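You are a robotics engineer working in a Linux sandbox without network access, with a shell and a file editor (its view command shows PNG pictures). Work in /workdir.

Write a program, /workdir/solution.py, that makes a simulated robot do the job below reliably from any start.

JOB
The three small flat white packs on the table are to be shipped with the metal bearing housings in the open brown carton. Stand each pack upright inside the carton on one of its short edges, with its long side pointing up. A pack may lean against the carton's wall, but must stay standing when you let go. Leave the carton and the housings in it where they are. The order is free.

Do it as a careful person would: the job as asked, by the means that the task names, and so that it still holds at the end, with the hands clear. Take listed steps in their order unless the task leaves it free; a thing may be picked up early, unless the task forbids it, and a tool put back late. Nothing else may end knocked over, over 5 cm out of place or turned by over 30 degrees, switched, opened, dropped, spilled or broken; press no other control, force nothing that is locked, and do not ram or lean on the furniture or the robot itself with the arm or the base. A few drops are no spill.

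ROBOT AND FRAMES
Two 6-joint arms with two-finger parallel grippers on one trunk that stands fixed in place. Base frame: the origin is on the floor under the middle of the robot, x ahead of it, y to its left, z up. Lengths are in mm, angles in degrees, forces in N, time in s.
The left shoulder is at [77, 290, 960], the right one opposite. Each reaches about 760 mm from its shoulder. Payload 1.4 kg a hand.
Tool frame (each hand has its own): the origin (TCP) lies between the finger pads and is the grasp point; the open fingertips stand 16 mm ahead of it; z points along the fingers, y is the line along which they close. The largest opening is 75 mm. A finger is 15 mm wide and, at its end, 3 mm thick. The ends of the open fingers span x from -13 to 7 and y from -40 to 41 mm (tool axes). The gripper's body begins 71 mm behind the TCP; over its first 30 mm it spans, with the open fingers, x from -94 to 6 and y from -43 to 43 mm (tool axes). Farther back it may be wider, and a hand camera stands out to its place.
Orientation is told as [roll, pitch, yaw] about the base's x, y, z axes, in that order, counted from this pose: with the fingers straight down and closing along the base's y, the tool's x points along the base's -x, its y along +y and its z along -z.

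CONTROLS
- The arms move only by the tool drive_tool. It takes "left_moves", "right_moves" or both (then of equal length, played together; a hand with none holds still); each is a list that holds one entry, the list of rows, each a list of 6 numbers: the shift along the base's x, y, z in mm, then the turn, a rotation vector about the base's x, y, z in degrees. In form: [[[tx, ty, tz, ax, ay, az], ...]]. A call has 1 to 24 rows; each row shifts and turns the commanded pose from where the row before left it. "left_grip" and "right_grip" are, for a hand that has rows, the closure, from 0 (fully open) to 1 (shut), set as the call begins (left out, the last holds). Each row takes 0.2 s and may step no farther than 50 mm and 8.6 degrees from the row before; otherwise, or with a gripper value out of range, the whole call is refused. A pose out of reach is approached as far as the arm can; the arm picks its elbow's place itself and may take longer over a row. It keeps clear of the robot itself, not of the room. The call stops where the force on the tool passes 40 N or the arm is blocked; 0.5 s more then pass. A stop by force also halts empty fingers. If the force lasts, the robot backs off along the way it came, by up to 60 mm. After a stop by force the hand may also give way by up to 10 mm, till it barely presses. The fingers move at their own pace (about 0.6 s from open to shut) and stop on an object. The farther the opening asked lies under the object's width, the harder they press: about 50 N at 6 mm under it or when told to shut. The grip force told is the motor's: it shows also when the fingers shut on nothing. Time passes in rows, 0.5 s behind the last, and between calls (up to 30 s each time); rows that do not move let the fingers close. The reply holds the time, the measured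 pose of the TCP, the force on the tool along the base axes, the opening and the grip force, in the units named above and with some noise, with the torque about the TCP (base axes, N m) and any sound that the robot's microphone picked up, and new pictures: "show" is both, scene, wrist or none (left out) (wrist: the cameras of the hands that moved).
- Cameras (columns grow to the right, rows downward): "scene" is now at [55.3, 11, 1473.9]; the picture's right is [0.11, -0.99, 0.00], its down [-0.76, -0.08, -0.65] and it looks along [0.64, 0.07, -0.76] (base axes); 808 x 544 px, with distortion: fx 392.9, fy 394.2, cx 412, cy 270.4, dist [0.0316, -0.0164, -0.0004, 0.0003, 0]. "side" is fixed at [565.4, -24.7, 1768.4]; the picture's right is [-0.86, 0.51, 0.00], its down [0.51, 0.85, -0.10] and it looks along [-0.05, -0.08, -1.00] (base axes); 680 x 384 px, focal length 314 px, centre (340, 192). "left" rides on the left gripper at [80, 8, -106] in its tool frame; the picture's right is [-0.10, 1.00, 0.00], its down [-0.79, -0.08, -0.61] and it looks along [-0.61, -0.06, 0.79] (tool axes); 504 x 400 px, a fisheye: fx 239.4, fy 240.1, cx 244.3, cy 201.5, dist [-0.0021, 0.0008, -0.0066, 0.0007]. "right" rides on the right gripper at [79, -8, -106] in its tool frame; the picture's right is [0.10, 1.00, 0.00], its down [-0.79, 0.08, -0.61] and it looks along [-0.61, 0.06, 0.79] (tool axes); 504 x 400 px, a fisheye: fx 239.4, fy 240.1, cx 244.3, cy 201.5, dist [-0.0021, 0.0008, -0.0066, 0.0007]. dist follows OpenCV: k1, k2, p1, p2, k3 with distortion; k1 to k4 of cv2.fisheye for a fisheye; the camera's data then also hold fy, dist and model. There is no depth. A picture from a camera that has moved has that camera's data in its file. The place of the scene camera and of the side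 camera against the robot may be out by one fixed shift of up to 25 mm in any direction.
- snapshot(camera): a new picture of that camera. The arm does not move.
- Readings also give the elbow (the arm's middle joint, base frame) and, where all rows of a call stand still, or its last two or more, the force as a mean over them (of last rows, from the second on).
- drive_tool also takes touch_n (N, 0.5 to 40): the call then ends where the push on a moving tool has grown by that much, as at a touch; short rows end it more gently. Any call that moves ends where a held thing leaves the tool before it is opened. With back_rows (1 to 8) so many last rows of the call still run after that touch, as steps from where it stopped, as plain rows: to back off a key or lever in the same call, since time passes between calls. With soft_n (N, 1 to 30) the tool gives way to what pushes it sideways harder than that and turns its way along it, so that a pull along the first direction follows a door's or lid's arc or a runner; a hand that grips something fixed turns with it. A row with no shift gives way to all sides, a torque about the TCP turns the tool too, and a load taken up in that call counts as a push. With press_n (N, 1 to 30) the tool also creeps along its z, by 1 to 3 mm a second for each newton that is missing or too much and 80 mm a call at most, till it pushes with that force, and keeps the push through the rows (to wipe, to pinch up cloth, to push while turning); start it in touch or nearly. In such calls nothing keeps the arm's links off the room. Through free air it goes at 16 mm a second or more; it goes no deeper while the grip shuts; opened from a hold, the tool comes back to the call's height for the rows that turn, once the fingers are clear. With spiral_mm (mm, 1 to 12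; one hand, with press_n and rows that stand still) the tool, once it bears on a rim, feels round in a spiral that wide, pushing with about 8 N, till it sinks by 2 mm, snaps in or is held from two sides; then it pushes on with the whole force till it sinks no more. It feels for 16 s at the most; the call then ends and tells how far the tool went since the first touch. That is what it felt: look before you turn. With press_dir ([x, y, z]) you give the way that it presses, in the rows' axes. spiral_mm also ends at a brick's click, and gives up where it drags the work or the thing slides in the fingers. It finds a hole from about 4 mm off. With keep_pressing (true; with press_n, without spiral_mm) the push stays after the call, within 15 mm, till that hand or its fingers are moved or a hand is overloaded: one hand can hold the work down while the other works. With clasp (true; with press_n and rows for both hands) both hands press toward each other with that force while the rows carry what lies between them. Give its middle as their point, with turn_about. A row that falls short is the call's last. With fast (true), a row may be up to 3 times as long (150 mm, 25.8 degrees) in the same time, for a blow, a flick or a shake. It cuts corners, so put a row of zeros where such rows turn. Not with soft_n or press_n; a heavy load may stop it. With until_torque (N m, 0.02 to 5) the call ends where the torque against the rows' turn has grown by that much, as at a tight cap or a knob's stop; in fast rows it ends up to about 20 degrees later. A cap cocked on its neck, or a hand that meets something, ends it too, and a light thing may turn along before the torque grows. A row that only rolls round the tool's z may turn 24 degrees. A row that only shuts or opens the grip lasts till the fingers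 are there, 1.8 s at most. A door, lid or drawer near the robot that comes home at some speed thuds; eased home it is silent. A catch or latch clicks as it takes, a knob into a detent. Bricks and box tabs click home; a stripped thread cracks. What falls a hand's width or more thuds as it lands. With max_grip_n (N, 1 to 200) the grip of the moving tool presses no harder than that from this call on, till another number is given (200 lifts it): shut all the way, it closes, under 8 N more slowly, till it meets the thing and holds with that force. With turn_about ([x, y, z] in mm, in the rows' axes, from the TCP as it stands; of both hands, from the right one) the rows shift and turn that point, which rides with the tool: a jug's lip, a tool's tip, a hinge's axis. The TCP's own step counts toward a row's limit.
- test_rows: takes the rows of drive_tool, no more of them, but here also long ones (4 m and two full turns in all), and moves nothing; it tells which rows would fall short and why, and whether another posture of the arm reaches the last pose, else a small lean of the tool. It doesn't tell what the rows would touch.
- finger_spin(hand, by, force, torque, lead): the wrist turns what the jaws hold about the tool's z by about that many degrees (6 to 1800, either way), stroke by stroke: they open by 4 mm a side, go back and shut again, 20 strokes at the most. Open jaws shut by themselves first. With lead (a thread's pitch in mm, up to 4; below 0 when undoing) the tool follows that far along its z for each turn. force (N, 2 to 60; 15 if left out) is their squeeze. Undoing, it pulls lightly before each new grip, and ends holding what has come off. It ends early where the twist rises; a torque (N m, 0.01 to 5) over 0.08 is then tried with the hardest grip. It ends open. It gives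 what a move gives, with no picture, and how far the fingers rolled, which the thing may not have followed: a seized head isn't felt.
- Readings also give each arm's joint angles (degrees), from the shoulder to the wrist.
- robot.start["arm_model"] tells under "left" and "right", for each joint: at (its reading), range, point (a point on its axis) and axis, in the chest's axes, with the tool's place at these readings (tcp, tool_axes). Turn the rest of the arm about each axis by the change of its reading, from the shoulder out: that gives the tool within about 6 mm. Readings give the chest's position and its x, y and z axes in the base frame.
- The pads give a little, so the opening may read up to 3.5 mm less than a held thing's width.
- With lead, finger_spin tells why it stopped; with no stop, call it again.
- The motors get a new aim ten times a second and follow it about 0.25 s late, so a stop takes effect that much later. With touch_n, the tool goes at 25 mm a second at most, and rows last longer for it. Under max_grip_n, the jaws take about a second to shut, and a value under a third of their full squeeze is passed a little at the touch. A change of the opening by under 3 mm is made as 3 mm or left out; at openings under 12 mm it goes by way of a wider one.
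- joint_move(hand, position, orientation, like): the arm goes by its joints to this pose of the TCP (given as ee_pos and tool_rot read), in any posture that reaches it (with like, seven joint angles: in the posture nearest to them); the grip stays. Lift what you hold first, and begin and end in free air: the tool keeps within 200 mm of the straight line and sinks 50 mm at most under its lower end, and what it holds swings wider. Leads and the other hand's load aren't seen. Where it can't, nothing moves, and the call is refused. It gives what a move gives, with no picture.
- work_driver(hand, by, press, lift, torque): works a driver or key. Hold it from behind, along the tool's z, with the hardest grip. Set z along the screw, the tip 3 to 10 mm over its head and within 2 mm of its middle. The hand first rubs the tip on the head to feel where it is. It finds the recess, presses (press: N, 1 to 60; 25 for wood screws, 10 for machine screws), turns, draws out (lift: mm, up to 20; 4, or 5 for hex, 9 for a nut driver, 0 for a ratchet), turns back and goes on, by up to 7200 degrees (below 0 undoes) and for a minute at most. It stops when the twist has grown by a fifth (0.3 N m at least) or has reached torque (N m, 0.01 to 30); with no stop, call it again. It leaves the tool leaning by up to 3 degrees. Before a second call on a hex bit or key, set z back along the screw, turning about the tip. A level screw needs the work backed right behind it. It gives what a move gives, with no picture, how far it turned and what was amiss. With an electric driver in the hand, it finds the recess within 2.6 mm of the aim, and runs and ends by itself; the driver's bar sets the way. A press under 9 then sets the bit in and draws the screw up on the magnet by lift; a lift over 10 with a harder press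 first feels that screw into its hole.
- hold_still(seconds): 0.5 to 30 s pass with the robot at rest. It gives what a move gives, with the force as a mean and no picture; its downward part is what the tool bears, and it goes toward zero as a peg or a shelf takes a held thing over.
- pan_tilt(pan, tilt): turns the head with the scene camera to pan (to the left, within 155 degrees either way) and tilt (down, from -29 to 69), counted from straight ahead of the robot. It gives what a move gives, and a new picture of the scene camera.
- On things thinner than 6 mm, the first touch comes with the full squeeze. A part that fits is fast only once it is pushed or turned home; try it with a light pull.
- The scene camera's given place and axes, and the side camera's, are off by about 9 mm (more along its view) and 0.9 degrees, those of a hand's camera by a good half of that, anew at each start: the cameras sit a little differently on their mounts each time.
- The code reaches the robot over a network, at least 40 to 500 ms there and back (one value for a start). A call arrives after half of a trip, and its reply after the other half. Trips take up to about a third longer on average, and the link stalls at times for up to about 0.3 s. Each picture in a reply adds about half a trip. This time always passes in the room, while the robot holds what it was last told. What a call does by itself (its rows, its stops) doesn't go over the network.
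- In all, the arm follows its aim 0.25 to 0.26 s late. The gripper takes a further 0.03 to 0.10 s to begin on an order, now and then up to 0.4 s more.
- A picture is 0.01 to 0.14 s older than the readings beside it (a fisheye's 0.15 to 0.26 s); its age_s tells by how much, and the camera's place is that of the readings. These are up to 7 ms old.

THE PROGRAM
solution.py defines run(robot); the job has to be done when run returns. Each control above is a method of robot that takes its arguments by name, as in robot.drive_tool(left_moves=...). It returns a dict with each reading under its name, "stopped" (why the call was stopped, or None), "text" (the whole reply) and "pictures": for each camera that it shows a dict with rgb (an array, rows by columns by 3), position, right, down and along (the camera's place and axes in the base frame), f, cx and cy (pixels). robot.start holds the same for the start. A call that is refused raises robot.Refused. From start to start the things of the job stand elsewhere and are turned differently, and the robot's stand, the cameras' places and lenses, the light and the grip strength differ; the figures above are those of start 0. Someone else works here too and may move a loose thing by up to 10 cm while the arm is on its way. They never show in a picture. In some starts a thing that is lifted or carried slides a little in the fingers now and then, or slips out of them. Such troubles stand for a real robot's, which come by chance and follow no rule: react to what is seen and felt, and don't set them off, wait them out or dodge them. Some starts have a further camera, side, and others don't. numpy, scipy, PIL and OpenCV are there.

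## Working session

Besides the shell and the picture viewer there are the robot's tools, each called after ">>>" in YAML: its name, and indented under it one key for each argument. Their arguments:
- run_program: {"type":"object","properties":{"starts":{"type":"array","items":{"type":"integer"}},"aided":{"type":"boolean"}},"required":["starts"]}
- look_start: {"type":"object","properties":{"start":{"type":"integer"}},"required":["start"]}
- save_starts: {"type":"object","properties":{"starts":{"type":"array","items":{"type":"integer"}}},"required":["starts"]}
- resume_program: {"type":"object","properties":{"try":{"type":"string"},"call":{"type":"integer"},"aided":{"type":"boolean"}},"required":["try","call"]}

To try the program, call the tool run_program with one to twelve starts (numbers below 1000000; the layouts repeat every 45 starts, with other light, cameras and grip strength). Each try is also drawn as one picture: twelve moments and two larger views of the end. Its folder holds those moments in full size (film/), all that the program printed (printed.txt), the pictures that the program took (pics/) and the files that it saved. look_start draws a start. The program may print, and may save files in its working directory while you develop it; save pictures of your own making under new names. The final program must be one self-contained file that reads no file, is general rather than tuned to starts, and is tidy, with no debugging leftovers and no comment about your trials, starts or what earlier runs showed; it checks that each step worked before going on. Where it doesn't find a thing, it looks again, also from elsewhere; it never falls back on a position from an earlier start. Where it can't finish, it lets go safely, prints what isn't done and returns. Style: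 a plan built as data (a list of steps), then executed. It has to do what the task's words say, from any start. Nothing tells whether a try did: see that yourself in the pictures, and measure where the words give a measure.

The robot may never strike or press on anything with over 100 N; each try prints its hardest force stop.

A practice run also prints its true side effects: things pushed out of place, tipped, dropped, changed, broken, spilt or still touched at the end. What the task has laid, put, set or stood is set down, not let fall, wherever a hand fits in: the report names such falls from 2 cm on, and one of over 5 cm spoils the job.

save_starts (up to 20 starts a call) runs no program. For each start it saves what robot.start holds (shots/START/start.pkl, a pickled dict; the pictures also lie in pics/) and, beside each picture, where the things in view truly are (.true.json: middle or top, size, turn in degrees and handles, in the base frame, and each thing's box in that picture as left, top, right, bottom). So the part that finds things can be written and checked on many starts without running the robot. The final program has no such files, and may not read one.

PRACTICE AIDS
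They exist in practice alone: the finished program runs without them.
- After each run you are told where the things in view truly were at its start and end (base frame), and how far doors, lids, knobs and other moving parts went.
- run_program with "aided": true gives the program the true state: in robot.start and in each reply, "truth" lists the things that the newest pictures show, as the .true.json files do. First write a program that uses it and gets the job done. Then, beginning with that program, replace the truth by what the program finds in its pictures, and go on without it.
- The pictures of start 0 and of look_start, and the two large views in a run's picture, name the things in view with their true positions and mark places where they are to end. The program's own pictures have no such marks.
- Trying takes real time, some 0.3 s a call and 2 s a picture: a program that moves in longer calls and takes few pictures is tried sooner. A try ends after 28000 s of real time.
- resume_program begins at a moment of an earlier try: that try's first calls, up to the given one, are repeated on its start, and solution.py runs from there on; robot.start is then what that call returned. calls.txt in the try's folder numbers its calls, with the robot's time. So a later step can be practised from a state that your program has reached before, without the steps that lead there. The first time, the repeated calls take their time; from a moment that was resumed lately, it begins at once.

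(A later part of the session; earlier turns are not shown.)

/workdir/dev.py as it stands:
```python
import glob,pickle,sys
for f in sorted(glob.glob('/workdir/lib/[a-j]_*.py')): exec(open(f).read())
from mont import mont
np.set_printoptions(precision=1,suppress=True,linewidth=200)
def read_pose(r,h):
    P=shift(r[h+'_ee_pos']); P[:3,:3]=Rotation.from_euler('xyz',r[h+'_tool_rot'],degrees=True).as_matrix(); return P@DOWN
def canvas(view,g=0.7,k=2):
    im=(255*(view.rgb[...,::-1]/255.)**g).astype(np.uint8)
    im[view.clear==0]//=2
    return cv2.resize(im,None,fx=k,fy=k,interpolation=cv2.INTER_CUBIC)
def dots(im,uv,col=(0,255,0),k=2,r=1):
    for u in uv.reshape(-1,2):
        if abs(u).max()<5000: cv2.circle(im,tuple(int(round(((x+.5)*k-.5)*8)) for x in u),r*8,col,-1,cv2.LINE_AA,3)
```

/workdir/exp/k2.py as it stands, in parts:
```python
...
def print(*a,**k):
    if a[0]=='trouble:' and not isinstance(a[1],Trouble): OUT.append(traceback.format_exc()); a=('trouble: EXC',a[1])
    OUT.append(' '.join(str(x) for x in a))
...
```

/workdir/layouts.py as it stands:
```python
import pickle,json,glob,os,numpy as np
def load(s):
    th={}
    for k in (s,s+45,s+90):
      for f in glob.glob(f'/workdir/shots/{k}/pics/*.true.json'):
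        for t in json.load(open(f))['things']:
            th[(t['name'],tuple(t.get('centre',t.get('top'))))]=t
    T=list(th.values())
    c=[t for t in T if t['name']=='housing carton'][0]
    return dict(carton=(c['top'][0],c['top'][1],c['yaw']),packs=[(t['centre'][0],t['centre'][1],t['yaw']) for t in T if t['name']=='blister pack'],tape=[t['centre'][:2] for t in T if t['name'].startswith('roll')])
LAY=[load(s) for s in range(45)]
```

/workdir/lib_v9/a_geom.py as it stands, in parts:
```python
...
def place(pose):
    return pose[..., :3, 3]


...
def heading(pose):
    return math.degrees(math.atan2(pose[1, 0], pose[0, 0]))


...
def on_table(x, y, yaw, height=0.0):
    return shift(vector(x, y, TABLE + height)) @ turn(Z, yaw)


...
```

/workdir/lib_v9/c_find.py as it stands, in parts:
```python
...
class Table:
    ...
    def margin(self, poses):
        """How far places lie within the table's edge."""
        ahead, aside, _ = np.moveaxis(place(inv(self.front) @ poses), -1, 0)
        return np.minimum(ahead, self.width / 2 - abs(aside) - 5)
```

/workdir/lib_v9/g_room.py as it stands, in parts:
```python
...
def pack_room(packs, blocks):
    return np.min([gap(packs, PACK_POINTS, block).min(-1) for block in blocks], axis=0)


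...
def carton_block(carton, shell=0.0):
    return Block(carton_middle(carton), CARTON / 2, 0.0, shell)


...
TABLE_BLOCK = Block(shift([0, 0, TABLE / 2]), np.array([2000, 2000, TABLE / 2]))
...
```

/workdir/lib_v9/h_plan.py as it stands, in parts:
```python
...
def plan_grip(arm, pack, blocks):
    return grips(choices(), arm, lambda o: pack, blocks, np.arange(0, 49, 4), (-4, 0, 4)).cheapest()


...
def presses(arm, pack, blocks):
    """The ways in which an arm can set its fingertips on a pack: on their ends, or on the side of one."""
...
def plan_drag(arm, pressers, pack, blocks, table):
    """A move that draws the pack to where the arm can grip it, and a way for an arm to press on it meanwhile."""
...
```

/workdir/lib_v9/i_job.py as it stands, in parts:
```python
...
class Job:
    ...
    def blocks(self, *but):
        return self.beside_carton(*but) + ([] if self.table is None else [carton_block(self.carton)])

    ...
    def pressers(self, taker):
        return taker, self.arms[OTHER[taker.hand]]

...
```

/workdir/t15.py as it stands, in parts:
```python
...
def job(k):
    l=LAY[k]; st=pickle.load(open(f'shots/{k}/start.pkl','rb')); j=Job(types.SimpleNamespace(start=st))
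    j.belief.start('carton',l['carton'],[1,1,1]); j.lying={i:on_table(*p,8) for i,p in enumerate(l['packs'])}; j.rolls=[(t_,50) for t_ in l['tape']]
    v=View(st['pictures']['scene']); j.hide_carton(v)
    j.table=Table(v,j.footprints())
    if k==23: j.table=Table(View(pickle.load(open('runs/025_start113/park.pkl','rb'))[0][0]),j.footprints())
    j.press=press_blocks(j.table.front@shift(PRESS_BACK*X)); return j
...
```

>>> run_program:
  starts: [141,148,193,187,186,97,51,135,165,166]
  aided: true

```text
start 141: the program ran to its end; ended at 372 s after 239 calls; force stops 0; side effects: none; picture: runs/051_start141/film.png
truly, at the start (base frame, mm): blister pack middle [473.0, -140.0, 758.0], turned 63.0 degrees; housing carton top [642.0, 24.0, 753.0], turned 92.0 degrees; blister pack middle [659.0, 265.0, 758.0], turned -154.0 degrees; blister pack middle [510.0, 219.0, 758.0], turned 3.0 degrees; roll of hazard tape middle [478.0, 375.0, 774.0], turned -90.0 degrees; bearing in the bearing housing middle [609.0, 87.0, 776.0], slid to 0.0 (shut 0.0, open 7.0); bearing housing middle [609.0, 87.0, 763.0], turned 91.0 degrees; bearing in the bearing housing middle [615.0, 19.0, 776.0], slid to 0.0 (shut 0.0, open 7.0); bearing housing middle [615.0, 19.0, 763.0], turned 92.0 degrees; open carton middle [642.0, 24.0, 806.0], turned 92.0 degrees
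truly, at the end (base frame, mm): blister pack middle [584.0, -18.0, 788.0], turned -10.0 degrees; housing carton top [644.0, 24.0, 753.0], turned 91.0 degrees; blister pack middle [655.0, 125.0, 788.0], turned 170.0 degrees; blister pack middle [582.0, 53.0, 788.0], turned -10.0 degrees; roll of hazard tape middle [478.0, 375.0, 774.0], turned -90.0 degrees
truly, parts that move: bearing in the bearing housing slides from 0 (shut) to 7 (open) mm: 0 at the start, 0 to 0 on the way, 0 at the end
trouble: the left hand does not see the pack where it was
trouble: the pack slipped out of the fingers
done ['[ 41. -61.  38.] 90', '[-101.   13.   38.] 90', '[-30. -61.  38.] 90']

start 148: the program ran to its end; ended at 520 s after 317 calls; force stops 0; side effects: none; picture: runs/051_start148/film.png
truly, at the start (base frame, mm): blister pack middle [413.0, -135.0, 758.0], turned -59.0 degrees; housing carton top [625.0, 22.0, 753.0], turned -89.0 degrees; blister pack middle [687.0, 193.0, 758.0], turned 20.0 degrees; blister pack middle [535.0, 326.0, 758.0], turned 98.0 degrees; roll of hazard tape middle [460.0, 425.0, 774.0], turned -90.0 degrees; bearing in the bearing housing middle [599.0, 90.0, 776.0], slid to 0.0 (shut 0.0, open 7.0); bearing housing middle [599.0, 90.0, 763.0], turned -91.0 degrees; bearing in the bearing housing middle [598.0, 18.0, 776.0], slid to 0.0 (shut 0.0, open 7.0); bearing housing middle [598.0, 18.0, 763.0], turned -89.0 degrees; bearing in the bearing housing middle [651.0, 86.0, 776.0], slid to 0.0 (shut 0.0, open 7.0); open carton middle [625.0, 22.0, 806.0], turned -89.0 degrees; bearing housing middle [651.0, 86.0, 763.0], turned -89.0 degrees; bearing in the bearing housing middle [598.0, -42.0, 776.0],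 slid to 0.0 (shut 0.0, open 7.0); bearing in the bearing housing middle [652.0, 26.0, 776.0], slid to 0.0 (shut 0.0, open 7.0); bearing housing middle [598.0, -42.0, 763.0], turned -88.0 degrees; bearing housing middle [652.0, 26.0, 763.0], turned -88.0 degrees
truly, at the end (base frame, mm): blister pack middle [569.0, 0.0, 788.0], turned 17.0 degrees; housing carton top [630.0, 23.0, 753.0], turned -91.0 degrees; blister pack middle [574.0, 55.0, 788.0], turned 17.0 degrees; blister pack middle [645.0, -77.0, 788.0], turned -163.0 degrees; roll of hazard tape middle [460.0, 425.0, 774.0], turned -90.0 degrees
truly, parts that move: bearing in the bearing housing slides from 0 (shut) to 7 (open) mm: 0 at the start, 0 to 0 on the way, 0 at the end; servo press left start button slides from 0 (shut) to 5 (open) mm: -0 at the start, -0 to -0 on the way, -0 at the end
trouble: there is no place to turn the pack upright
trouble: the pack slipped out of the fingers
trouble: there is no place to turn the pack upright
trouble: the pack does not hang in the fingers as it should
done ['[ 24. -61.  38.] 90', '[-31. -57.  38.] 90', '[100.  17.  38.] 90']

start 193: the program ran to its end; ended at 381 s after 258 calls; force stops 0; side effects: none; picture: runs/051_start193/film.png
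truly, at the start (base frame, mm): blister pack middle [413.0, -135.0, 758.0], turned -59.0 degrees; housing carton top [625.0, 22.0, 753.0], turned -89.0 degrees; blister pack middle [687.0, 193.0, 758.0], turned 20.0 degrees; blister pack middle [535.0, 326.0, 758.0], turned 98.0 degrees; roll of hazard tape middle [460.0, 425.0, 774.0], turned -90.0 degrees; bearing in the bearing housing middle [599.0, 90.0, 776.0], slid to 0.0 (shut 0.0, open 7.0); bearing housing middle [599.0, 90.0, 763.0], turned -91.0 degrees; bearing in the bearing housing middle [651.0, 86.0, 776.0], slid to 0.0 (shut 0.0, open 7.0); bearing in the bearing housing middle [598.0, 19.0, 776.0], slid to 0.0 (shut 0.0, open 7.0); bearing housing middle [651.0, 86.0, 763.0], turned -89.0 degrees; bearing housing middle [598.0, 19.0, 763.0], turned -89.0 degrees; open carton middle [625.0, 22.0, 806.0], turned -89.0 degrees; bearing in the bearing housing middle [652.0, 26.0, 776.0], slid to 0.0 (shut 0.0, open 7.0); bearing housing middle [652.0, 26.0, 763.0], turned -88.0 degrees; bearing in the bearing housing middle [598.0, -42.0, 776.0], slid to 0.0 (shut 0.0, open 7.0); bearing housing middle [598.0, -42.0, 763.0], turned -88.0 degrees
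truly, at the end (base frame, mm): blister pack middle [575.0, -9.0, 788.0], turned 20.0 degrees; housing carton top [639.0, 27.0, 753.0], turned -95.0 degrees; blister pack middle [584.0, 62.0, 788.0], turned 20.0 degrees; blister pack middle [649.0, -74.0, 788.0], turned -160.0 degrees; roll of hazard tape middle [460.0, 425.0, 774.0], turned -90.0 degrees
truly, parts that move: bearing in the bearing housing slides from 0 (shut) to 7 (open) mm: 0 at the start, 0 to 0 on the way, 0 at the end; servo press left start button slides from 0 (shut) to 5 (open) mm: -0 at the start, -0 to -0 on the way, -0 at the end
trouble: there is no place to turn the pack upright
done ['[ 41. -61.  38.] 90', '[-30. -58.  38.] 90', '[100.  19.  38.] 90']

start 187: the program ran to its end; ended at 740 s after 394 calls; force stops 0; side effects: none; picture: runs/051_start187/film.png
truly, at the start (base frame, mm): blister pack middle [600.0, -212.0, 758.0], turned -3.0 degrees; housing carton top [623.0, 28.0, 753.0], turned -23.0 degrees; blister pack middle [650.0, 217.0, 758.0], turned 38.0 degrees; blister pack middle [535.0, 241.0, 758.0], turned 37.0 degrees; roll of hazard tape middle [492.0, 375.0, 774.0], turned -90.0 degrees; bearing in the bearing housing middle [575.0, 77.0, 776.0], slid to 0.0 (shut 0.0, open 7.0); bearing in the bearing housing middle [550.0, 31.0, 776.0], slid to 0.0 (shut 0.0, open 7.0); bearing housing middle [575.0, 77.0, 763.0], turned -23.0 degrees; bearing housing middle [550.0, 31.0, 763.0], turned -25.0 degrees; open carton middle [623.0, 28.0, 806.0], turned -23.0 degrees; bearing in the bearing housing middle [630.0, 55.0, 776.0], slid to 0.0 (shut 0.0, open 7.0); bearing housing middle [630.0, 55.0, 763.0], turned -22.0 degrees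; bearing in the bearing housing middle [615.0, 2.0, 776.0], slid to 0.0 (shut 0.0, open 7.0); bearing housing middle [615.0, 2.0, 763.0], turned -23.0 degrees
truly, at the end (base frame, mm): blister pack middle [542.0, 94.0, 788.0], turned 111.0 degrees; housing carton top [624.0, 28.0, 753.0], turned -23.0 degrees; blister pack middle [640.0, 86.0, 788.0], turned -69.0 degrees; blister pack middle [610.0, -26.0, 788.0], turned -69.0 degrees; roll of hazard tape middle [492.0, 375.0, 774.0], turned -90.0 degrees
truly, parts that move: bearing in the bearing housing slides from 0 (shut) to 7 (open) mm: 0 at the start, 0 to 0 on the way, 0 at the end; servo press left start button slides from 0 (shut) to 5 (open) mm: -0 at the start, -0 to -0 on the way, -0 at the end
trouble: the right hand cannot get the pack down to the carton's floor
trouble: the pack has turned in the fingers
trouble: the pack does not hang in the fingers as it should
trouble: the pack slipped out of the fingers
trouble: the left hand has no way to grip the pack
trouble: the pack slipped out of the fingers
trouble: the pack slipped out of the fingers
done ['[-101.   29.   38.] 90', '[  8. -55.  38.] 90', '[-8. 60. 38.] 90']

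start 186: the program ran to its end; ended at 1111 s after 540 calls; force stops 0; side effects: blister on the floor; picture: runs/051_start186/film.png
truly, at the start (base frame, mm): blister pack middle [473.0, -140.0, 758.0], turned 63.0 degrees; housing carton top [642.0, 24.0, 753.0], turned 92.0 degrees; blister pack middle [659.0, 265.0, 758.0], turned -154.0 degrees; blister pack middle [510.0, 219.0, 758.0], turned 3.0 degrees; roll of hazard tape middle [478.0, 375.0, 774.0], turned -90.0 degrees; bearing in the bearing housing middle [609.0, 87.0, 776.0], slid to 0.0 (shut 0.0, open 7.0); bearing housing middle [609.0, 87.0, 763.0], turned 91.0 degrees; bearing in the bearing housing middle [615.0, 19.0, 776.0], slid to 0.0 (shut 0.0, open 7.0); bearing housing middle [615.0, 19.0, 763.0], turned 92.0 degrees; open carton middle [642.0, 24.0, 806.0], turned 92.0 degrees; bearing in the bearing housing middle [668.0, 88.0, 776.0], slid to 0.0 (shut 0.0, open 7.0); bearing housing middle [668.0, 88.0, 763.0], turned 93.0 degrees
truly, at the end (base frame, mm): blister pack middle [478.0, -868.0, 8.0], turned 95.0 degrees; housing carton top [642.0, 24.0, 753.0], turned 92.0 degrees; blister pack middle [583.0, -6.0, 778.0], turned -90.0 degrees; blister pack middle [656.0, 122.0, 788.0], turned -13.0 degrees; roll of hazard tape middle [478.0, 375.0, 774.0], turned -90.0 degrees
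truly, parts that move: bearing in the bearing housing slides from 0 (shut) to 7 (open) mm: 0 at the start, 0 to 0 on the way, 0 at the end; servo press left start button slides from 0 (shut) to 5 (open) mm: -0 at the start, -0 to -0 on the way, -0 at the end
trouble: the pack slipped out of the fingers
trouble: the left hand does not see the pack where it was
not done: 1 of the 3 packs could not be seen standing upright in the carton
done ['[ 28. -60.  28.] 90', '[-97.  17.  38.] 90']

start 97: the program ran to its end; ended at 504 s after 276 calls; force stops 0; side effects: none; picture: runs/051_start97/film.png
truly, at the start (base frame, mm): blister pack middle [600.0, -212.0, 758.0], turned -3.0 degrees; housing carton top [623.0, 28.0, 753.0], turned -23.0 degrees; blister pack middle [650.0, 217.0, 758.0], turned 38.0 degrees; blister pack middle [535.0, 241.0, 758.0], turned 37.0 degrees; roll of hazard tape middle [492.0, 375.0, 774.0], turned -90.0 degrees; bearing in the bearing housing middle [575.0, 77.0, 776.0], slid to 0.0 (shut 0.0, open 7.0); bearing in the bearing housing middle [550.0, 31.0, 776.0], slid to 0.0 (shut 0.0, open 7.0); bearing housing middle [575.0, 77.0, 763.0], turned -23.0 degrees; bearing housing middle [550.0, 31.0, 763.0], turned -25.0 degrees; open carton middle [623.0, 28.0, 806.0], turned -23.0 degrees; bearing in the bearing housing middle [630.0, 55.0, 776.0], slid to 0.0 (shut 0.0, open 7.0); bearing housing middle [630.0, 55.0, 763.0], turned -22.0 degrees; bearing in the bearing housing middle [615.0, 2.0, 776.0], slid to 0.0 (shut 0.0, open 7.0); bearing housing middle [615.0, 2.0, 763.0], turned -23.0 degrees
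truly, at the end (base frame, mm): blister pack middle [641.0, 85.0, 788.0], turned -66.0 degrees; housing carton top [624.0, 27.0, 753.0], turned -23.0 degrees; blister pack middle [601.0, -23.0, 788.0], turned -66.0 degrees; blister pack middle [540.0, 88.0, 788.0], turned -66.0 degrees; roll of hazard tape middle [492.0, 375.0, 774.0], turned -90.0 degrees
truly, parts that move: bearing in the bearing housing slides from 0 (shut) to 7 (open) mm: 0 at the start, 0 to 0 on the way, 0 at the end; servo press left start button slides from 0 (shut) to 5 (open) mm: -0 at the start, -0 to -0 on the way, -0 at the end
trouble: no pack is seen standing where it was put
done ['[ -3. -55.  38.] 90', '[-102.   24.   38.] 90', '[-7. 60. 38.] 90', '[ -2. -55.  38.] 90', '[-101.   23.   38.] 90']

start 51: the program ran to its end; ended at 348 s after 197 calls; force stops 0; side effects: none; picture: runs/051_start51/film.png
truly, at the start (base frame, mm): blister pack middle [473.0, -140.0, 758.0], turned 63.0 degrees; housing carton top [642.0, 24.0, 753.0], turned 92.0 degrees; blister pack middle [659.0, 265.0, 758.0], turned -154.0 degrees; blister pack middle [510.0, 219.0, 758.0], turned 3.0 degrees; roll of hazard tape middle [478.0, 375.0, 774.0], turned -90.0 degrees; bearing in the bearing housing middle [609.0, 87.0, 776.0], slid to 0.0 (shut 0.0, open 7.0); bearing housing middle [609.0, 87.0, 763.0], turned 91.0 degrees; bearing in the bearing housing middle [615.0, 19.0, 776.0], slid to 0.0 (shut 0.0, open 7.0); bearing housing middle [615.0, 19.0, 763.0], turned 92.0 degrees; bearing in the bearing housing middle [668.0, 88.0, 776.0], slid to 0.0 (shut 0.0, open 7.0); open carton middle [642.0, 24.0, 806.0], turned 92.0 degrees; bearing housing middle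 [668.0, 88.0, 763.0], turned 93.0 degrees; bearing in the bearing housing middle [669.0, 28.0, 776.0], slid to 0.0 (shut 0.0, open 7.0); bearing in the bearing housing middle [617.0, -40.0, 776.0], slid to 0.0 (shut 0.0, open 7.0); bearing housing middle [669.0, 28.0, 763.0], turned 92.0 degrees; bearing housing middle [617.0, -40.0, 763.0], turned 92.0 degrees
truly, at the end (base frame, mm): blister pack middle [586.0, -18.0, 788.0], turned -17.0 degrees; housing carton top [642.0, 24.0, 753.0], turned 92.0 degrees; blister pack middle [582.0, 74.0, 808.0], turned -179.0 degrees; blister pack middle [672.0, 126.0, 788.0], turned -17.0 degrees; roll of hazard tape middle [478.0, 375.0, 774.0], turned -90.0 degrees
truly, parts that move: bearing in the bearing housing slides from 0 (shut) to 7 (open) mm: 0 at the start, 0 to 0 on the way, 0 at the end
trouble: a pack stands too near the place that was meant for the next one
done ['[ 40. -57.  38.] 90', '[-52. -58.  58.] 87', '[-101.   34.   38.] 90']

start 135: the program ran to its end; ended at 604 s after 291 calls; force stops 0; side effects: none; picture: runs/051_start135/film.png
truly, at the start (base frame, mm): blister pack middle [652.0, -214.0, 758.0], turned 4.0 degrees; housing carton top [642.0, -32.0, 753.0], turned -19.0 degrees; blister pack middle [695.0, 150.0, 758.0], turned -123.0 degrees; blister pack middle [659.0, 248.0, 758.0], turned -69.0 degrees; roll of hazard tape middle [541.0, 325.0, 774.0], turned -90.0 degrees; bearing in the bearing housing middle [591.0, 15.0, 776.0], slid to 0.0 (shut 0.0, open 7.0); bearing in the bearing housing middle [569.0, -33.0, 776.0], slid to 0.0 (shut 0.0, open 7.0); bearing housing middle [591.0, 15.0, 763.0], turned -19.0 degrees; bearing housing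 middle [569.0, -33.0, 763.0], turned -21.0 degrees
truly, at the end (base frame, mm): blister pack middle [559.0, 31.0, 788.0], turned -74.0 degrees; housing carton top [642.0, -31.0, 753.0], turned -20.0 degrees; blister pack middle [642.0, -96.0, 788.0], turned 106.0 degrees; blister pack middle [662.0, 25.0, 788.0], turned -84.0 degrees; roll of hazard tape middle [541.0, 325.0, 774.0], turned -90.0 degrees
truly, parts that move: bearing in the bearing housing slides from 0 (shut) to 7 (open) mm: 0 at the start, 0 to 0 on the way, 0 at the end; servo press left start button slides from 0 (shut) to 5 (open) mm: -0 at the start, -0 to -0 on the way, -0 at the end
trouble: no pack is seen standing where it was put
trouble: the right hand missed the fallen pack
done ['[-100.   31.   38.] 90', '[ 22. -61.  38.] 90', '[-99.  30.  38.] 90', '[-0. 59. 38.] 90']

start 165: the program ran to its end; ended at 377 s after 213 calls; force stops 0; side effects: none; picture: runs/051_start165/film.png
truly, at the start (base frame, mm): blister pack middle [486.0, -190.0, 758.0], turned 153.0 degrees; housing carton top [635.0, -21.0, 753.0], turned -15.0 degrees; blister pack middle [724.0, 200.0, 758.0], turned -90.0 degrees; blister pack middle [493.0, 255.0, 758.0], turned 157.0 degrees; roll of hazard tape middle [529.0, 375.0, 774.0], turned -90.0 degrees; bearing in the bearing housing middle [580.0, 21.0, 776.0], slid to 0.0 (shut 0.0, open 7.0); bearing housing middle [580.0, 21.0, 763.0], turned -15.0 degrees; bearing in the bearing housing middle [562.0, -28.0, 776.0], slid to 0.0 (shut 0.0, open 7.0); bearing housing middle [562.0, -28.0, 763.0], turned -17.0 degrees; bearing in the bearing housing middle [638.0, 6.0, 776.0], slid to 0.0 (shut 0.0, open 7.0);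 open carton middle [635.0, -21.0, 806.0], turned -15.0 degrees
truly, at the end (base frame, mm): blister pack middle [550.0, 38.0, 788.0], turned 112.0 degrees; housing carton top [636.0, -21.0, 753.0], turned -15.0 degrees; blister pack middle [620.0, -75.0, 788.0], turned 112.0 degrees; blister pack middle [659.0, 31.0, 788.0], turned 112.0 degrees; roll of hazard tape middle [529.0, 375.0, 774.0], turned -90.0 degrees
truly, parts that move: bearing in the bearing housing slides from 0 (shut) to 7 (open) mm: 0 at the start, 0 to 0 on the way, 0 at the end
done ['[-99.  36.  38.] 90', '[ 9. 56. 38.] 90', '[-98.  35.  38.] 90', '[ -1. -56.  38.] 90']

start 166: the program ran to its end; ended at 2088 s after 924 calls; force stops 0; side effects: none; picture: runs/051_start166/film.png
truly, at the start (base frame, mm): blister pack middle [573.0, -216.0, 758.0], turned 173.0 degrees; housing carton top [637.0, -31.0, 753.0], turned -147.0 degrees; blister pack middle [749.0, 200.0, 758.0], turned -90.0 degrees; blister pack middle [659.0, 206.0, 758.0], turned -172.0 degrees; roll of hazard tape middle [554.0, 375.0, 774.0], turned -90.0 degrees; bearing in the bearing housing middle [569.0, -42.0, 776.0], slid to 0.0 (shut 0.0, open 7.0); bearing housing middle [569.0, -42.0, 763.0], turned -146.0 degrees; bearing in the bearing housing middle [620.0, -10.0, 776.0], slid to 0.0 (shut 0.0, open 7.0)
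truly, at the end (base frame, mm): blister pack middle [641.0, -182.0, 758.0], turned 171.0 degrees; housing carton top [637.0, -31.0, 753.0], turned -147.0 degrees; blister pack middle [683.0, -69.0, 788.0], turned -74.0 degrees; blister pack middle [558.0, -94.0, 788.0], turned -74.0 degrees; roll of hazard tape middle [554.0, 375.0, 774.0], turned -90.0 degrees
truly, parts that move: bearing in the bearing housing slides from 0 (shut) to 7 (open) mm: 0 at the start, 0 to 0 on the way, 0 at the end; servo press left start button slides from 0 (shut) to 5 (open) mm: -0 at the start, -0 to -0 on the way, -0 at the end
trouble: the right hand does not see the pack where it was
trouble: the right hand has no way to grip the pack
trouble: the right hand does not see the pack where it was
trouble: the right hand has no way to grip the pack
trouble: the right hand does not see the pack where it was
trouble: the right hand has no way to grip the pack
trouble: the right hand has no way to grip the pack
trouble: the right hand has no way to grip the pack
trouble: the right hand has no way to grip the pack
trouble: the right hand has no way to grip the pack
trouble: the right hand has no way to grip the pack
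trouble: the right hand has no way to grip the pack
trouble: the right hand has no way to grip the pack
trouble: the right hand has no way to grip the pack
trouble: the right hand has no way to grip the pack
trouble: the right hand has no way to grip the pack
trouble: the right hand has no way to grip the pack
trouble: the right hand does not see the pack where it was
trouble: the right hand has no way to grip the pack
trouble: the right hand does not see the pack where it was
not done: 1 of the 3 packs could not be seen standing upright in the carton
done ['[ 18. -57.  38.] 90', '[-101.  -10.   38.] 90']
```

```bash
cd /workdir; cat > st.sh <<'EOF'
#!/bin/bash
# st.sh run start pattern : filtered story
grep -n -E "${3:-^#|trouble|standing|stray|TEXT|nudge|fishing|done|\] pack|plan_drag|plan_hand}" /workdir/runs/$1_start$2/log.txt | grep -v -E "survey|orient|${X:-ZZZ}" | sed -E 's/ +/ /g; s/\[ /[/g; s/est\(c\) //; s/true-est/e/; s/the //g; s/\.0( |$)/\1/g; s/ (arch|slope|inward)=[-0-9.]+//g; s/ hand=.*//' | cut -c1-${W:-140} | sed -n "${4:-1},${5:-60}p"
EOF
chmod +x st.sh; ./st.sh 051 186 "" 1 48; echo; X="check that|standing|turn the|stand the" ./st.sh 051 166 "" 1 42
```

```text
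16:#25 t44.7 grip pack with right hand right 0
17: [8] pack 1 [476.2 -151.4 61.8] [163.9 -175. 8. ] e [-5.9 0.4 0. ] tilt 0
18: [9] pack 1 [474.7 -154.2 61.5] [164.5 -174.5 8. ] e [-6.5 -0.1 0. ] tilt 0
19: [10] pack 1 [471.7 -152.9 62. ] [161.5 -176.6 8. ] e [-3.5 2. 0. ] tilt 0
20:#35 t75 turn pack upright right -46
22: TEXT 36 heard: thud, thud | stopped in row 7 (right hand): held thing left tool; commanded pose is now measured [418.3, -173.0, 891.5] [
23:trouble: pack slipped out of fingers
36: stray 2.7 n2 tilt 71 up 89 [225. -323.8 24.7] e [-424.5 198.7 -16.7] tilt 0
44: stray 0.2 n4 tilt 67 up 89 [216.1 -328.8 24.8] e [-415.6 203.7 -16.8] tilt 0
49: stray -0.4 n4 tilt 87 up 4 [1.3 -43.9 39.1] e [-200.8 -81.2 -31.1] tilt 0
54: stray -0.3 n4 tilt 84 up 88 [37.1 -55.9 40.6] e [-236.6 -69.2 -32.6] tilt 0
57: stray 1.5 n2 tilt 55 up 81 [17.4 -95.9 31.8] e [-216.9 -29.2 -23.8] tilt 0
60: stray 2 n2 tilt 67 up 32 [60.6 -98.7 43.4] e [-260.1 -26.4 -35.4] tilt 0
64: stray 1.3 n4 tilt 77 up 78 [66.8 -87.6 32.3] e [-266.2 -37.5 -24.3] tilt 0
67: stray 3.1 n2 tilt 76 up 90 [-338. -113.4 25.7] e [138.5 -11.8 -17.7] tilt 0
73: stray 1.7 n4 tilt 85 up 86 [-316.3 -150.9 26.9] e [116.8 25.8 -18.9] tilt 0
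76: stray 2.8 n2 tilt 74 up 16 [78.7 -88. 36.6] e [-278.2 -37.1 -28.6] tilt 0
80: stray 1.5 n4 tilt 88 up 81 [74.8 -79.2 31.4] e [-274.3 -45.9 -23.4] tilt 0
83: stray 0.5 n2 tilt 7 up 83 [3.2 101.8 11.6] e [-243.5 -76.4 -3.6] tilt 0
86: stray 3.3 n2 tilt 9 up 81 [174.5 195. 13.5] e [-414.8 -169.6 -5.5] tilt 0
90: stray 0.8 n4 tilt 11 up 80 [168. 188.2 13.7] e [-408.3 -162.8 -5.7] tilt 0
91:#138 t311.3 grip pack with left hand left 1
92: [53] pack 1 [672. 242.2 24.3] [-239.3 23.8 8. ] e [-0.9 1.6 0. ] tilt 0
94: [54] pack 0 [671.7 242.7 24.3] [-239.9 23.6 8. ] e [58.2 -12.3 0. ] tilt 0
95:trouble: left hand does not see pack where it was
107: stray 2.1 n2 tilt 66 up 86 [132.4 -323.1 27.2] e [-331.9 198. -19.2] tilt 0
115: stray -0.9 n4 tilt 64 up 90 [141. -323.7 24. ] e [-340.5 198.6 -16. ] tilt 0
120: stray 0.2 n4 tilt 47 up 76 [12.2 -27. 34.8] e [-193.9 38.3 -26.8] tilt 0
125: stray -0.2 n4 tilt 90 up 10 [-39.2 -58.6 40.8] e [-142.5 69.9 -32.8] tilt 0
128: stray 1.9 n2 tilt 62 up 84 [18.4 -90.4 30.5] e [-217.9 -34.7 -22.5] tilt 0
132: stray 1.1 n4 tilt 90 up 86 [36.8 -79. 28.7] e [-218.5 90.4 -20.7] tilt 0
135: stray 2.1 n2 tilt 67 up 82 [71.2 -89.4 30.5] e [-252.9 100.8 -22.5] tilt 0
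139: stray 1.3 n4 tilt 84 up 85 [69.7 -86. 30.2] e [-251.5 97.3 -22.2] tilt 0
142: stray 3.1 n2 tilt 69 up 70 [-327.1 -123.6 35.8] e [127.6 -1.6 -27.8] tilt 0
148: stray 2.8 n4 tilt 86 up 90 [-312.7 -158.3 23.6] e [113.2 33.2 -15.6] tilt 0
151: stray 2.7 n2 tilt 74 up 83 [84. -84.7 32.2] e [-265.8 96.1 -24.2] tilt 0
155: stray 1.5 n4 tilt 74 up 90 [72.1 -85.1 28.1] e [-253.8 96.5 -20.1] tilt 0
158: stray 0.8 n2 tilt 79 up 83 [-93.9 73. 28.1] e [-87.8 -61.6 -20.1] tilt 0
161: stray 3.2 n2 tilt 5 up 85 [172.5 198.6 11.5] e [-354.2 -187.3 -3.5] tilt 0
162:#246 t568.7 grip pack with left hand left 1
163: [97] pack 1 [521.6 199.2 1. ] [-197.8 -127.4 8. ] e [-1.7 2.3 0. ] tilt 0
164: [98] pack 1 [521.4 198.6 1. ] [-196.9 -127.4 8. ] e [-2.6 2.3 0. ] tilt 0
165: [99] pack 1 [521.8 200. 1.1] [-198.2 -126.8 8. ] e [-1.3 1.7 0. ] tilt 0
166:#260 t599.7 turn pack upright left -25
178:#277 t625.4 stand pack in carton left cost=67.4 wall=0 along=36 tip=30 lean=14 rest=11 drop=35
187:#302 t663.6 check that pack stands cost=67.4 wall=0 along=36 tip=30 lean=14 rest=11 drop=35
189: standing 1.00 [0. 16.4 2.4] [-97. 36. 38.] e [-0.5 -18.6 0. ] tilt 90
190:#308 t673.7 draw pack nearer left 0

18:#30 t50.1 grip pack with right hand right 0
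19: [9] pack 1 [571.9 -223.3 172.3] [-156.7 -120.1 8. ] e [2.3 -0.2 0. ] tilt 0
20: [10] pack 0 [571.9 -223.3 172.3] [-156.7 -120.1 8. ] e [77.8 -8.8 0. ] tilt 0
21:trouble: right hand does not see pack where it was
28:#42 t78.7 draw pack nearer right 0
29: plan_drag cost=11.7 move=[-121.2 -70. 0. ] arm=left press=(cost=3 aside=0 tilt=22 roll=-105 spot=0.0)
30: [14] pack 1 [671.5 191. 7.7] [136.7 174.5 8. ] e [10.9 12.2 0. ] tilt 0
32: [15] pack 1 [555. 129.9 7.2] [5.6 184.2 8. ] e [12.9 7.7 0. ] tilt 0
33:#57 t115.3 grip pack with right hand right 0
34: [16] pack 1 [551.7 132. 7.1] [3.7 188. 8. ] e [14.8 3.9 0. ] tilt 0
35: [17] pack 1 [550.4 133.2 7.1] [3.6 190. 8. ] e [14.9 1.9 0. ] tilt 0
36: [18] pack 1 [550.5 129.5 6.8] [2.3 186.8 8. ] e [16.2 5. 0. ] tilt 0
58:#121 t207.9 draw pack nearer right 1
59: plan_drag cost=17 move=[-289.8 -77.6 0. ] arm=left press=(cost=7.3 aside=-15 tilt=46 roll=-90 spot=0.0)
60: [24] pack 1 [763.1 179.8 89.8] [214.9 116.5 8. ] e [4.9 16.3 0. ] tilt 0
61: [25] pack 1 [473.3 113.8 89.2] [-64.8 215.5 8. ] e [5.3 6.8 0. ] tilt 0
62:#135 t240.3 grip pack with right hand right 1
63: [26] pack 1 [471. 117.5 89.3] [-65.2 219.5 8. ] e [5.7 2.8 0. ] tilt 0
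64: [27] pack 1 [470.9 117.9 89.2] [-65.2 219.7 8. ] e [5.7 2.5 0. ] tilt 0
65: [28] pack 1 [469.3 118.1 89.4] [-66. 220.9 8. ] e [6.5 1.4 0. ] tilt 0
86:#192 t328.9 grip pack with right hand right 2
87:trouble: right hand has no way to grip pack
98:#198 t341.1 grip pack with right hand right 0
99: [39] pack 0 [296.4 -114.5 89.4] [-327.6 120.3 8. ] e [227.1 -130.1 30. ] tilt 90
100:trouble: right hand does not see pack where it was
114: stray 2 n2 tilt 62 up 81 [-345.4 45.9 29.3] e [244.8 -55.7 8.7] tilt 90
120: stray -1 n4 tilt 81 up 76 [-351.5 21.1 35. ] e [250.9 -30.9 3. ] tilt 90
125: stray -0.3 n4 tilt 90 up 84 [-86.3 -14.3 30.7] e [-14.3 4.5 7.3] tilt 90
130: stray 0.1 n4 tilt 89 up 1 [10.6 -46.2 46.9] e [7.3 -10.7 -8.9] tilt 90
133: stray 2.4 n2 tilt 62 up 58 [-151.7 12.3 38.1] e [51.2 -22.1 -0.1] tilt 90
137: stray 2.4 n4 tilt 89 up 89 [-128.6 -9.1 26.8] e [28. -0.7 11.2] tilt 90
140: stray 2.6 n2 tilt 6 up 84 [-212.4 249.8 12.8] e [111.9 -259.6 25.2] tilt 90
144: stray -1.6 n4 tilt 59 up 88 [-196.5 278.5 26. ] e [95.9 -288.3 12. ] tilt 90
147: stray 7 n2 tilt 0 up 90 [-75.8 -128. 6.3] e [-3.1 -0.8 1.7] tilt 0
151: stray 6.4 n4 tilt 5 up 89 [-79.2 -129. 10. ] e [0.3 0.1 -2. ] tilt 0
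152:#276 t513.2 grip pack with right hand right 0
153:trouble: right hand has no way to grip pack
161:#281 t529.7 grip pack with right hand right 0
162: [77] pack 0 [474.1 -414.4 144.8] [-331.3 -220. 8. ] e [252.4 91.2 0. ] tilt 0
163:trouble: right hand does not see pack where it was
176: stray 7 n2 tilt 8 up 85 [-79.5 -127.5 13.6] e [0.6 -1.3 -5.6] tilt 0
180: stray 6.2 n4 tilt 7 up 89 [-80. -128.3 10.9] e [1.1 -0.5 -2.9] tilt 0
```

```bash
cd /workdir && sed -n '20,24p' runs/051_start186/log.txt | cut -c1-260; X="\] pack|stray" ./st.sh 051 186 "" 14 40; grep -E "lower #" runs/051_start186/log.txt | tail -6 | cut -c1-100; cat > t92.py <<'EOF'
from t15 import *
j=job(31); j.lying={0:on_table(641,-182,171,8)}
arm=j.arms['right']; pack=j.lying[0]; blocks=j.blocks(0)
print(j.table.margin(pack),place(j.table.front),heading(j.table.front),[round(float(pack_room(pack,[b]))) for b in blocks])
for h,a in j.arms.items():
    print(h,plan_grip(a,pack,blocks),len(presses(a,pack,blocks)),len(presses(a,pack,[TABLE_BLOCK]+j.press)),len(presses(a,pack,[carton_block(j.carton)])))
    print(plan_drag(a,j.pressers(a),pack,blocks,j.table))
EOF
OMP_NUM_THREADS=1 python t92.py
```

```text
#35 t75.0 turn the pack upright right -46
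   plan_pivot cost=14.8 wall=1.0 along=0.0 tip=12.0 tilt=24.0 extra=0.0
    TEXT 36 heard: thud, thud | stopped in row 7 (right hand): the held thing left the tool; the commanded pose is now the measured  [418.3, -173.0, 891.5] [7.1, -42.8, 47.3] [-0.9, -1.4, 1.1]
trouble: the pack slipped out of the fingers
#37 t78.5 survey the table
195:#325 t702.6 grip pack with left hand left 0
199:#338 t722.6 turn pack upright left -46
212:#356 t748.8 stand pack in carton left cost=43.5 wall=1 along=24 tip=-12 lean=30 rest=16 drop=35
221:#376 t777 check that pack stands cost=43.5 wall=1 along=24 tip=-12 lean=30 rest=16 drop=35
223: standing 0.62 0 [-24. -57. 38.] e [51.9 -3. -10. ] tilt 90
226: standing 0.78 0 [-24. -57. 38.] e [51.9 -3. -10. ] tilt 90
229: standing 0.64 0 [-24. -57. 38.] e [51.9 -3. -10. ] tilt 90
231:#390 t796 check that pack stands cost=67.4 wall=0 along=16.4 tip=30 lean=14 rest=11 drop=35
233: standing 1.00 [0. 16.4 3. ] [-97. 16.4 38. ] e [-0.5 1. 0. ] tilt 90
315:#528 t1084 check that pack stands cost=67.4 wall=0 along=16.4 tip=30 lean=14 rest=11 drop=35
317: standing 1.00 [0. 16.4 3. ] [-97. 16.4 38. ] e [-0.5 1. 0. ] tilt 90
318:#532 t1094.3 check that pack stands cost=43.5 wall=1 along=-10.9 tip=-12 lean=30 rest=16 drop=35
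320: standing 0.75 0 [10.9 -57. 38. ] e [17.1 -3. -10. ] tilt 90
322: standing 0.82 [1. -16.1 -1. ] [10.9 -57. 38. ] e [17.1 -3. -10. ] tilt 90
323:not done: 1 of 3 packs could not be seen standing upright in carton
324:done ['[28. -60. 28.] 90', '[-97. 17. 38.] 90']
    lower #359 n1 off [-0.6  0.5 -1.9] F [-7.   2.8 -0.5] w 49.6 q 46
    lower #363 n3 off [ 0.3  1.7 -2.8] F [ 3.5 -2.2 -1.7] w 49.6 q 39
    lower #367 n2 off [ 0.   2.5 -4.2] F [-4.5  1.1  0.3] w 49.9 q 36
    lower #369 n1 off [ 0.3 -0.4  1.1] F [ 3.8 -1.4 -0.7] w 49.9 q 35
    lower #372 n2 off [-0.   1.5 -0.5] F [-0.3  0.2 -1.5] w 49.9 q 35
    lower #373 n0 off [-0.8  0.5  0.4] F [-5.2  2.4 -1.6] w 49.9 q 38
68.0 [340.  78. 750.] 0.0 [480, 177, 219, 171, 15]
left None 0 58 0
None
right None 301 499 301
None
```

```bash
cd /workdir && sed -n '221,231p;318,323p' runs/051_start186/log.txt | sed -E 's/ +/ /g' | cut -c1-130; ls runs/051_start186/pics | tail -8; python - <<'EOF'
import cv2,glob,numpy as np
fs=sorted(glob.glob('runs/051_start186/pics/*left.png'))
print(len(fs),fs[-3:])
ims=[cv2.resize((255*(cv2.imread(f)/255.)**0.6).astype(np.uint8),None,fx=1.5,fy=1.5)[:450] for f in fs[-2:]]
cv2.imwrite('v/a.png',np.hstack(ims))
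EOF
```

```text
#376 t777.0 check that the pack stands cost=43.5 wall=1.0 along=24.0 tip=-12.0 lean=30.0 rest=16.0 drop=35.0 arch=10.0 slope=0.0 i
 [114] carton 0.86 [648.4 -1.2 -90.8]
 standing 0.62 0.0 est(c) [-24. -57. 38.] true-est [ 51.9 -3. -10. ] tilt 90
 travel #384 n3 off [-3.2 0.5 -7.6] F [-0.6 1.5 -0.6] w 74.9 q 56
 [115] carton 0.82 [648.4 -1.2 -90.8]
 standing 0.78 0.0 est(c) [-24. -57. 38.] true-est [ 51.9 -3. -10. ] tilt 90
 travel #389 n3 off [-1.4 0.1 -9.8] F [-3.6 2.7 -1.1] w 74.9 q 47
 [116] carton 0.96 [648.3 -1. -90.8]
 standing 0.64 0.0 est(c) [-24. -57. 38.] true-est [ 51.9 -3. -10. ] tilt 90
 stray 3.9 n3 tilt 90 up 7 est(c) [ 10.9 -59.9 41.1] true-est [ 17.1 -0.2 -13.1] tilt 90
#390 t796.0 check that the pack stands cost=67.4 wall=0.0 along=16.4 tip=30.0 lean=14.0 rest=11.0 drop=35.0 arch=0.0 slope=0.5 inw
#532 t1094.3 check that the pack stands cost=43.5 wall=1.0 along=-10.9 tip=-12.0 lean=30.0 rest=16.0 drop=35.0 arch=10.0 slope=0.0
 [170] carton 1.00 [648.7 -1.9 -91. ]
 standing 0.75 0.0 est(c) [ 10.9 -57. 38. ] true-est [ 17.1 -3. -10. ] tilt 90
 [171] carton 0.94 [648.7 -1.9 -91. ]
 standing 0.82 [ 1. -16.1 -1. ] est(c) [ 10.9 -57. 38. ] true-est [ 17.1 -3. -10. ] tilt 90
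not done: 1 of the 3 packs could not be seen standing upright in the carton
582_left.json
582_left.png
585_left.json
585_left.png
587_left.json
587_left.png
589_scene.json
589_scene.png
90 ['runs/051_start186/pics/582_left.png', 'runs/051_start186/pics/585_left.png', 'runs/051_start186/pics/587_left.png']
```

```bash
cd /workdir && ls && wc -l lib/* && cat mk.sh
```

```text
dev.py
e1.py
e2.py
e3.py
e4.py
e5.py
e6.py
e7.py
e8.py
ed.py
exp
feas.py
g1.py
g2.py
g3.py
gam.py
kin0.py
layouts.py
lg.sh
lib
lib_v1
lib_v2
lib_v3
lib_v4
lib_v5
lib_v6
lib_v7
lib_v8
lib_v9
mk.sh
mont.py
pics
runs
sg.sh
shots
showlog.py
sl.py
solution.py
src
st.sh
start0
summ.py
summ.txt
summ2.py
t1.py
t10.py
t11.py
t12.py
t13.py
t14.py
t15.py
t16.py
t17.py
t18.py
t19.py
t2.py
t20.py
t21.py
t22.py
t23.py
t24.py
t25.py
t26.py
t27.py
t28.py
t29.py
t3.py
t30.py
t31.py
t32.py
t33.py
t34.py
t35.py
t36.py
t37.py
t38.py
t39.py
t4.py
t40.py
t41.py
t42.py
t43.py
t44.py
t45.py
t46.py
t47.py
t48.py
t49.py
t4b.py
t5.py
t50.py
t51.py
t52.py
t53.py
t54.py
t55.py
t56.py
t57.py
t58.py
t59.py
t6.py
t60.py
t61.py
t62.py
t63.py
t64.py
t65.py
t66.py
t67.py
t68.py
t69.py
t7.py
t70.py
t71.py
t72.py
t73.py
t74.py
t75.py
t76.py
t77.py
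t78.py
t79.py
t8.py
t80.py
t81.py
t82.py
t83.py
t84.py
t85.py
t86.py
t87.py
t88.py
t89.py
t9.py
t90.py
t91.py
t92.py
t_card.py
t_ik.py
v
   157 lib/a_geom.py
   159 lib/b_cam.py
   192 lib/c_find.py
    54 lib/d_belief.py
   200 lib/e_arm.py
   183 lib/f_see.py
    97 lib/g_room.py
   114 lib/g_stray.py
   364 lib/h_plan.py
   545 lib/i_job.py
   175 lib/j_run.py
  2240 total
#!/bin/bash
cd /workdir; if [ "$1" = final ]; then cat lib/[a-j]_*.py > solution.py; else cat lib/[a-j]_*.py exp/k2.py > solution.py; fi; python -c "import ast;ast.parse(open('solution.py').read())"; wc -l solution.py
```

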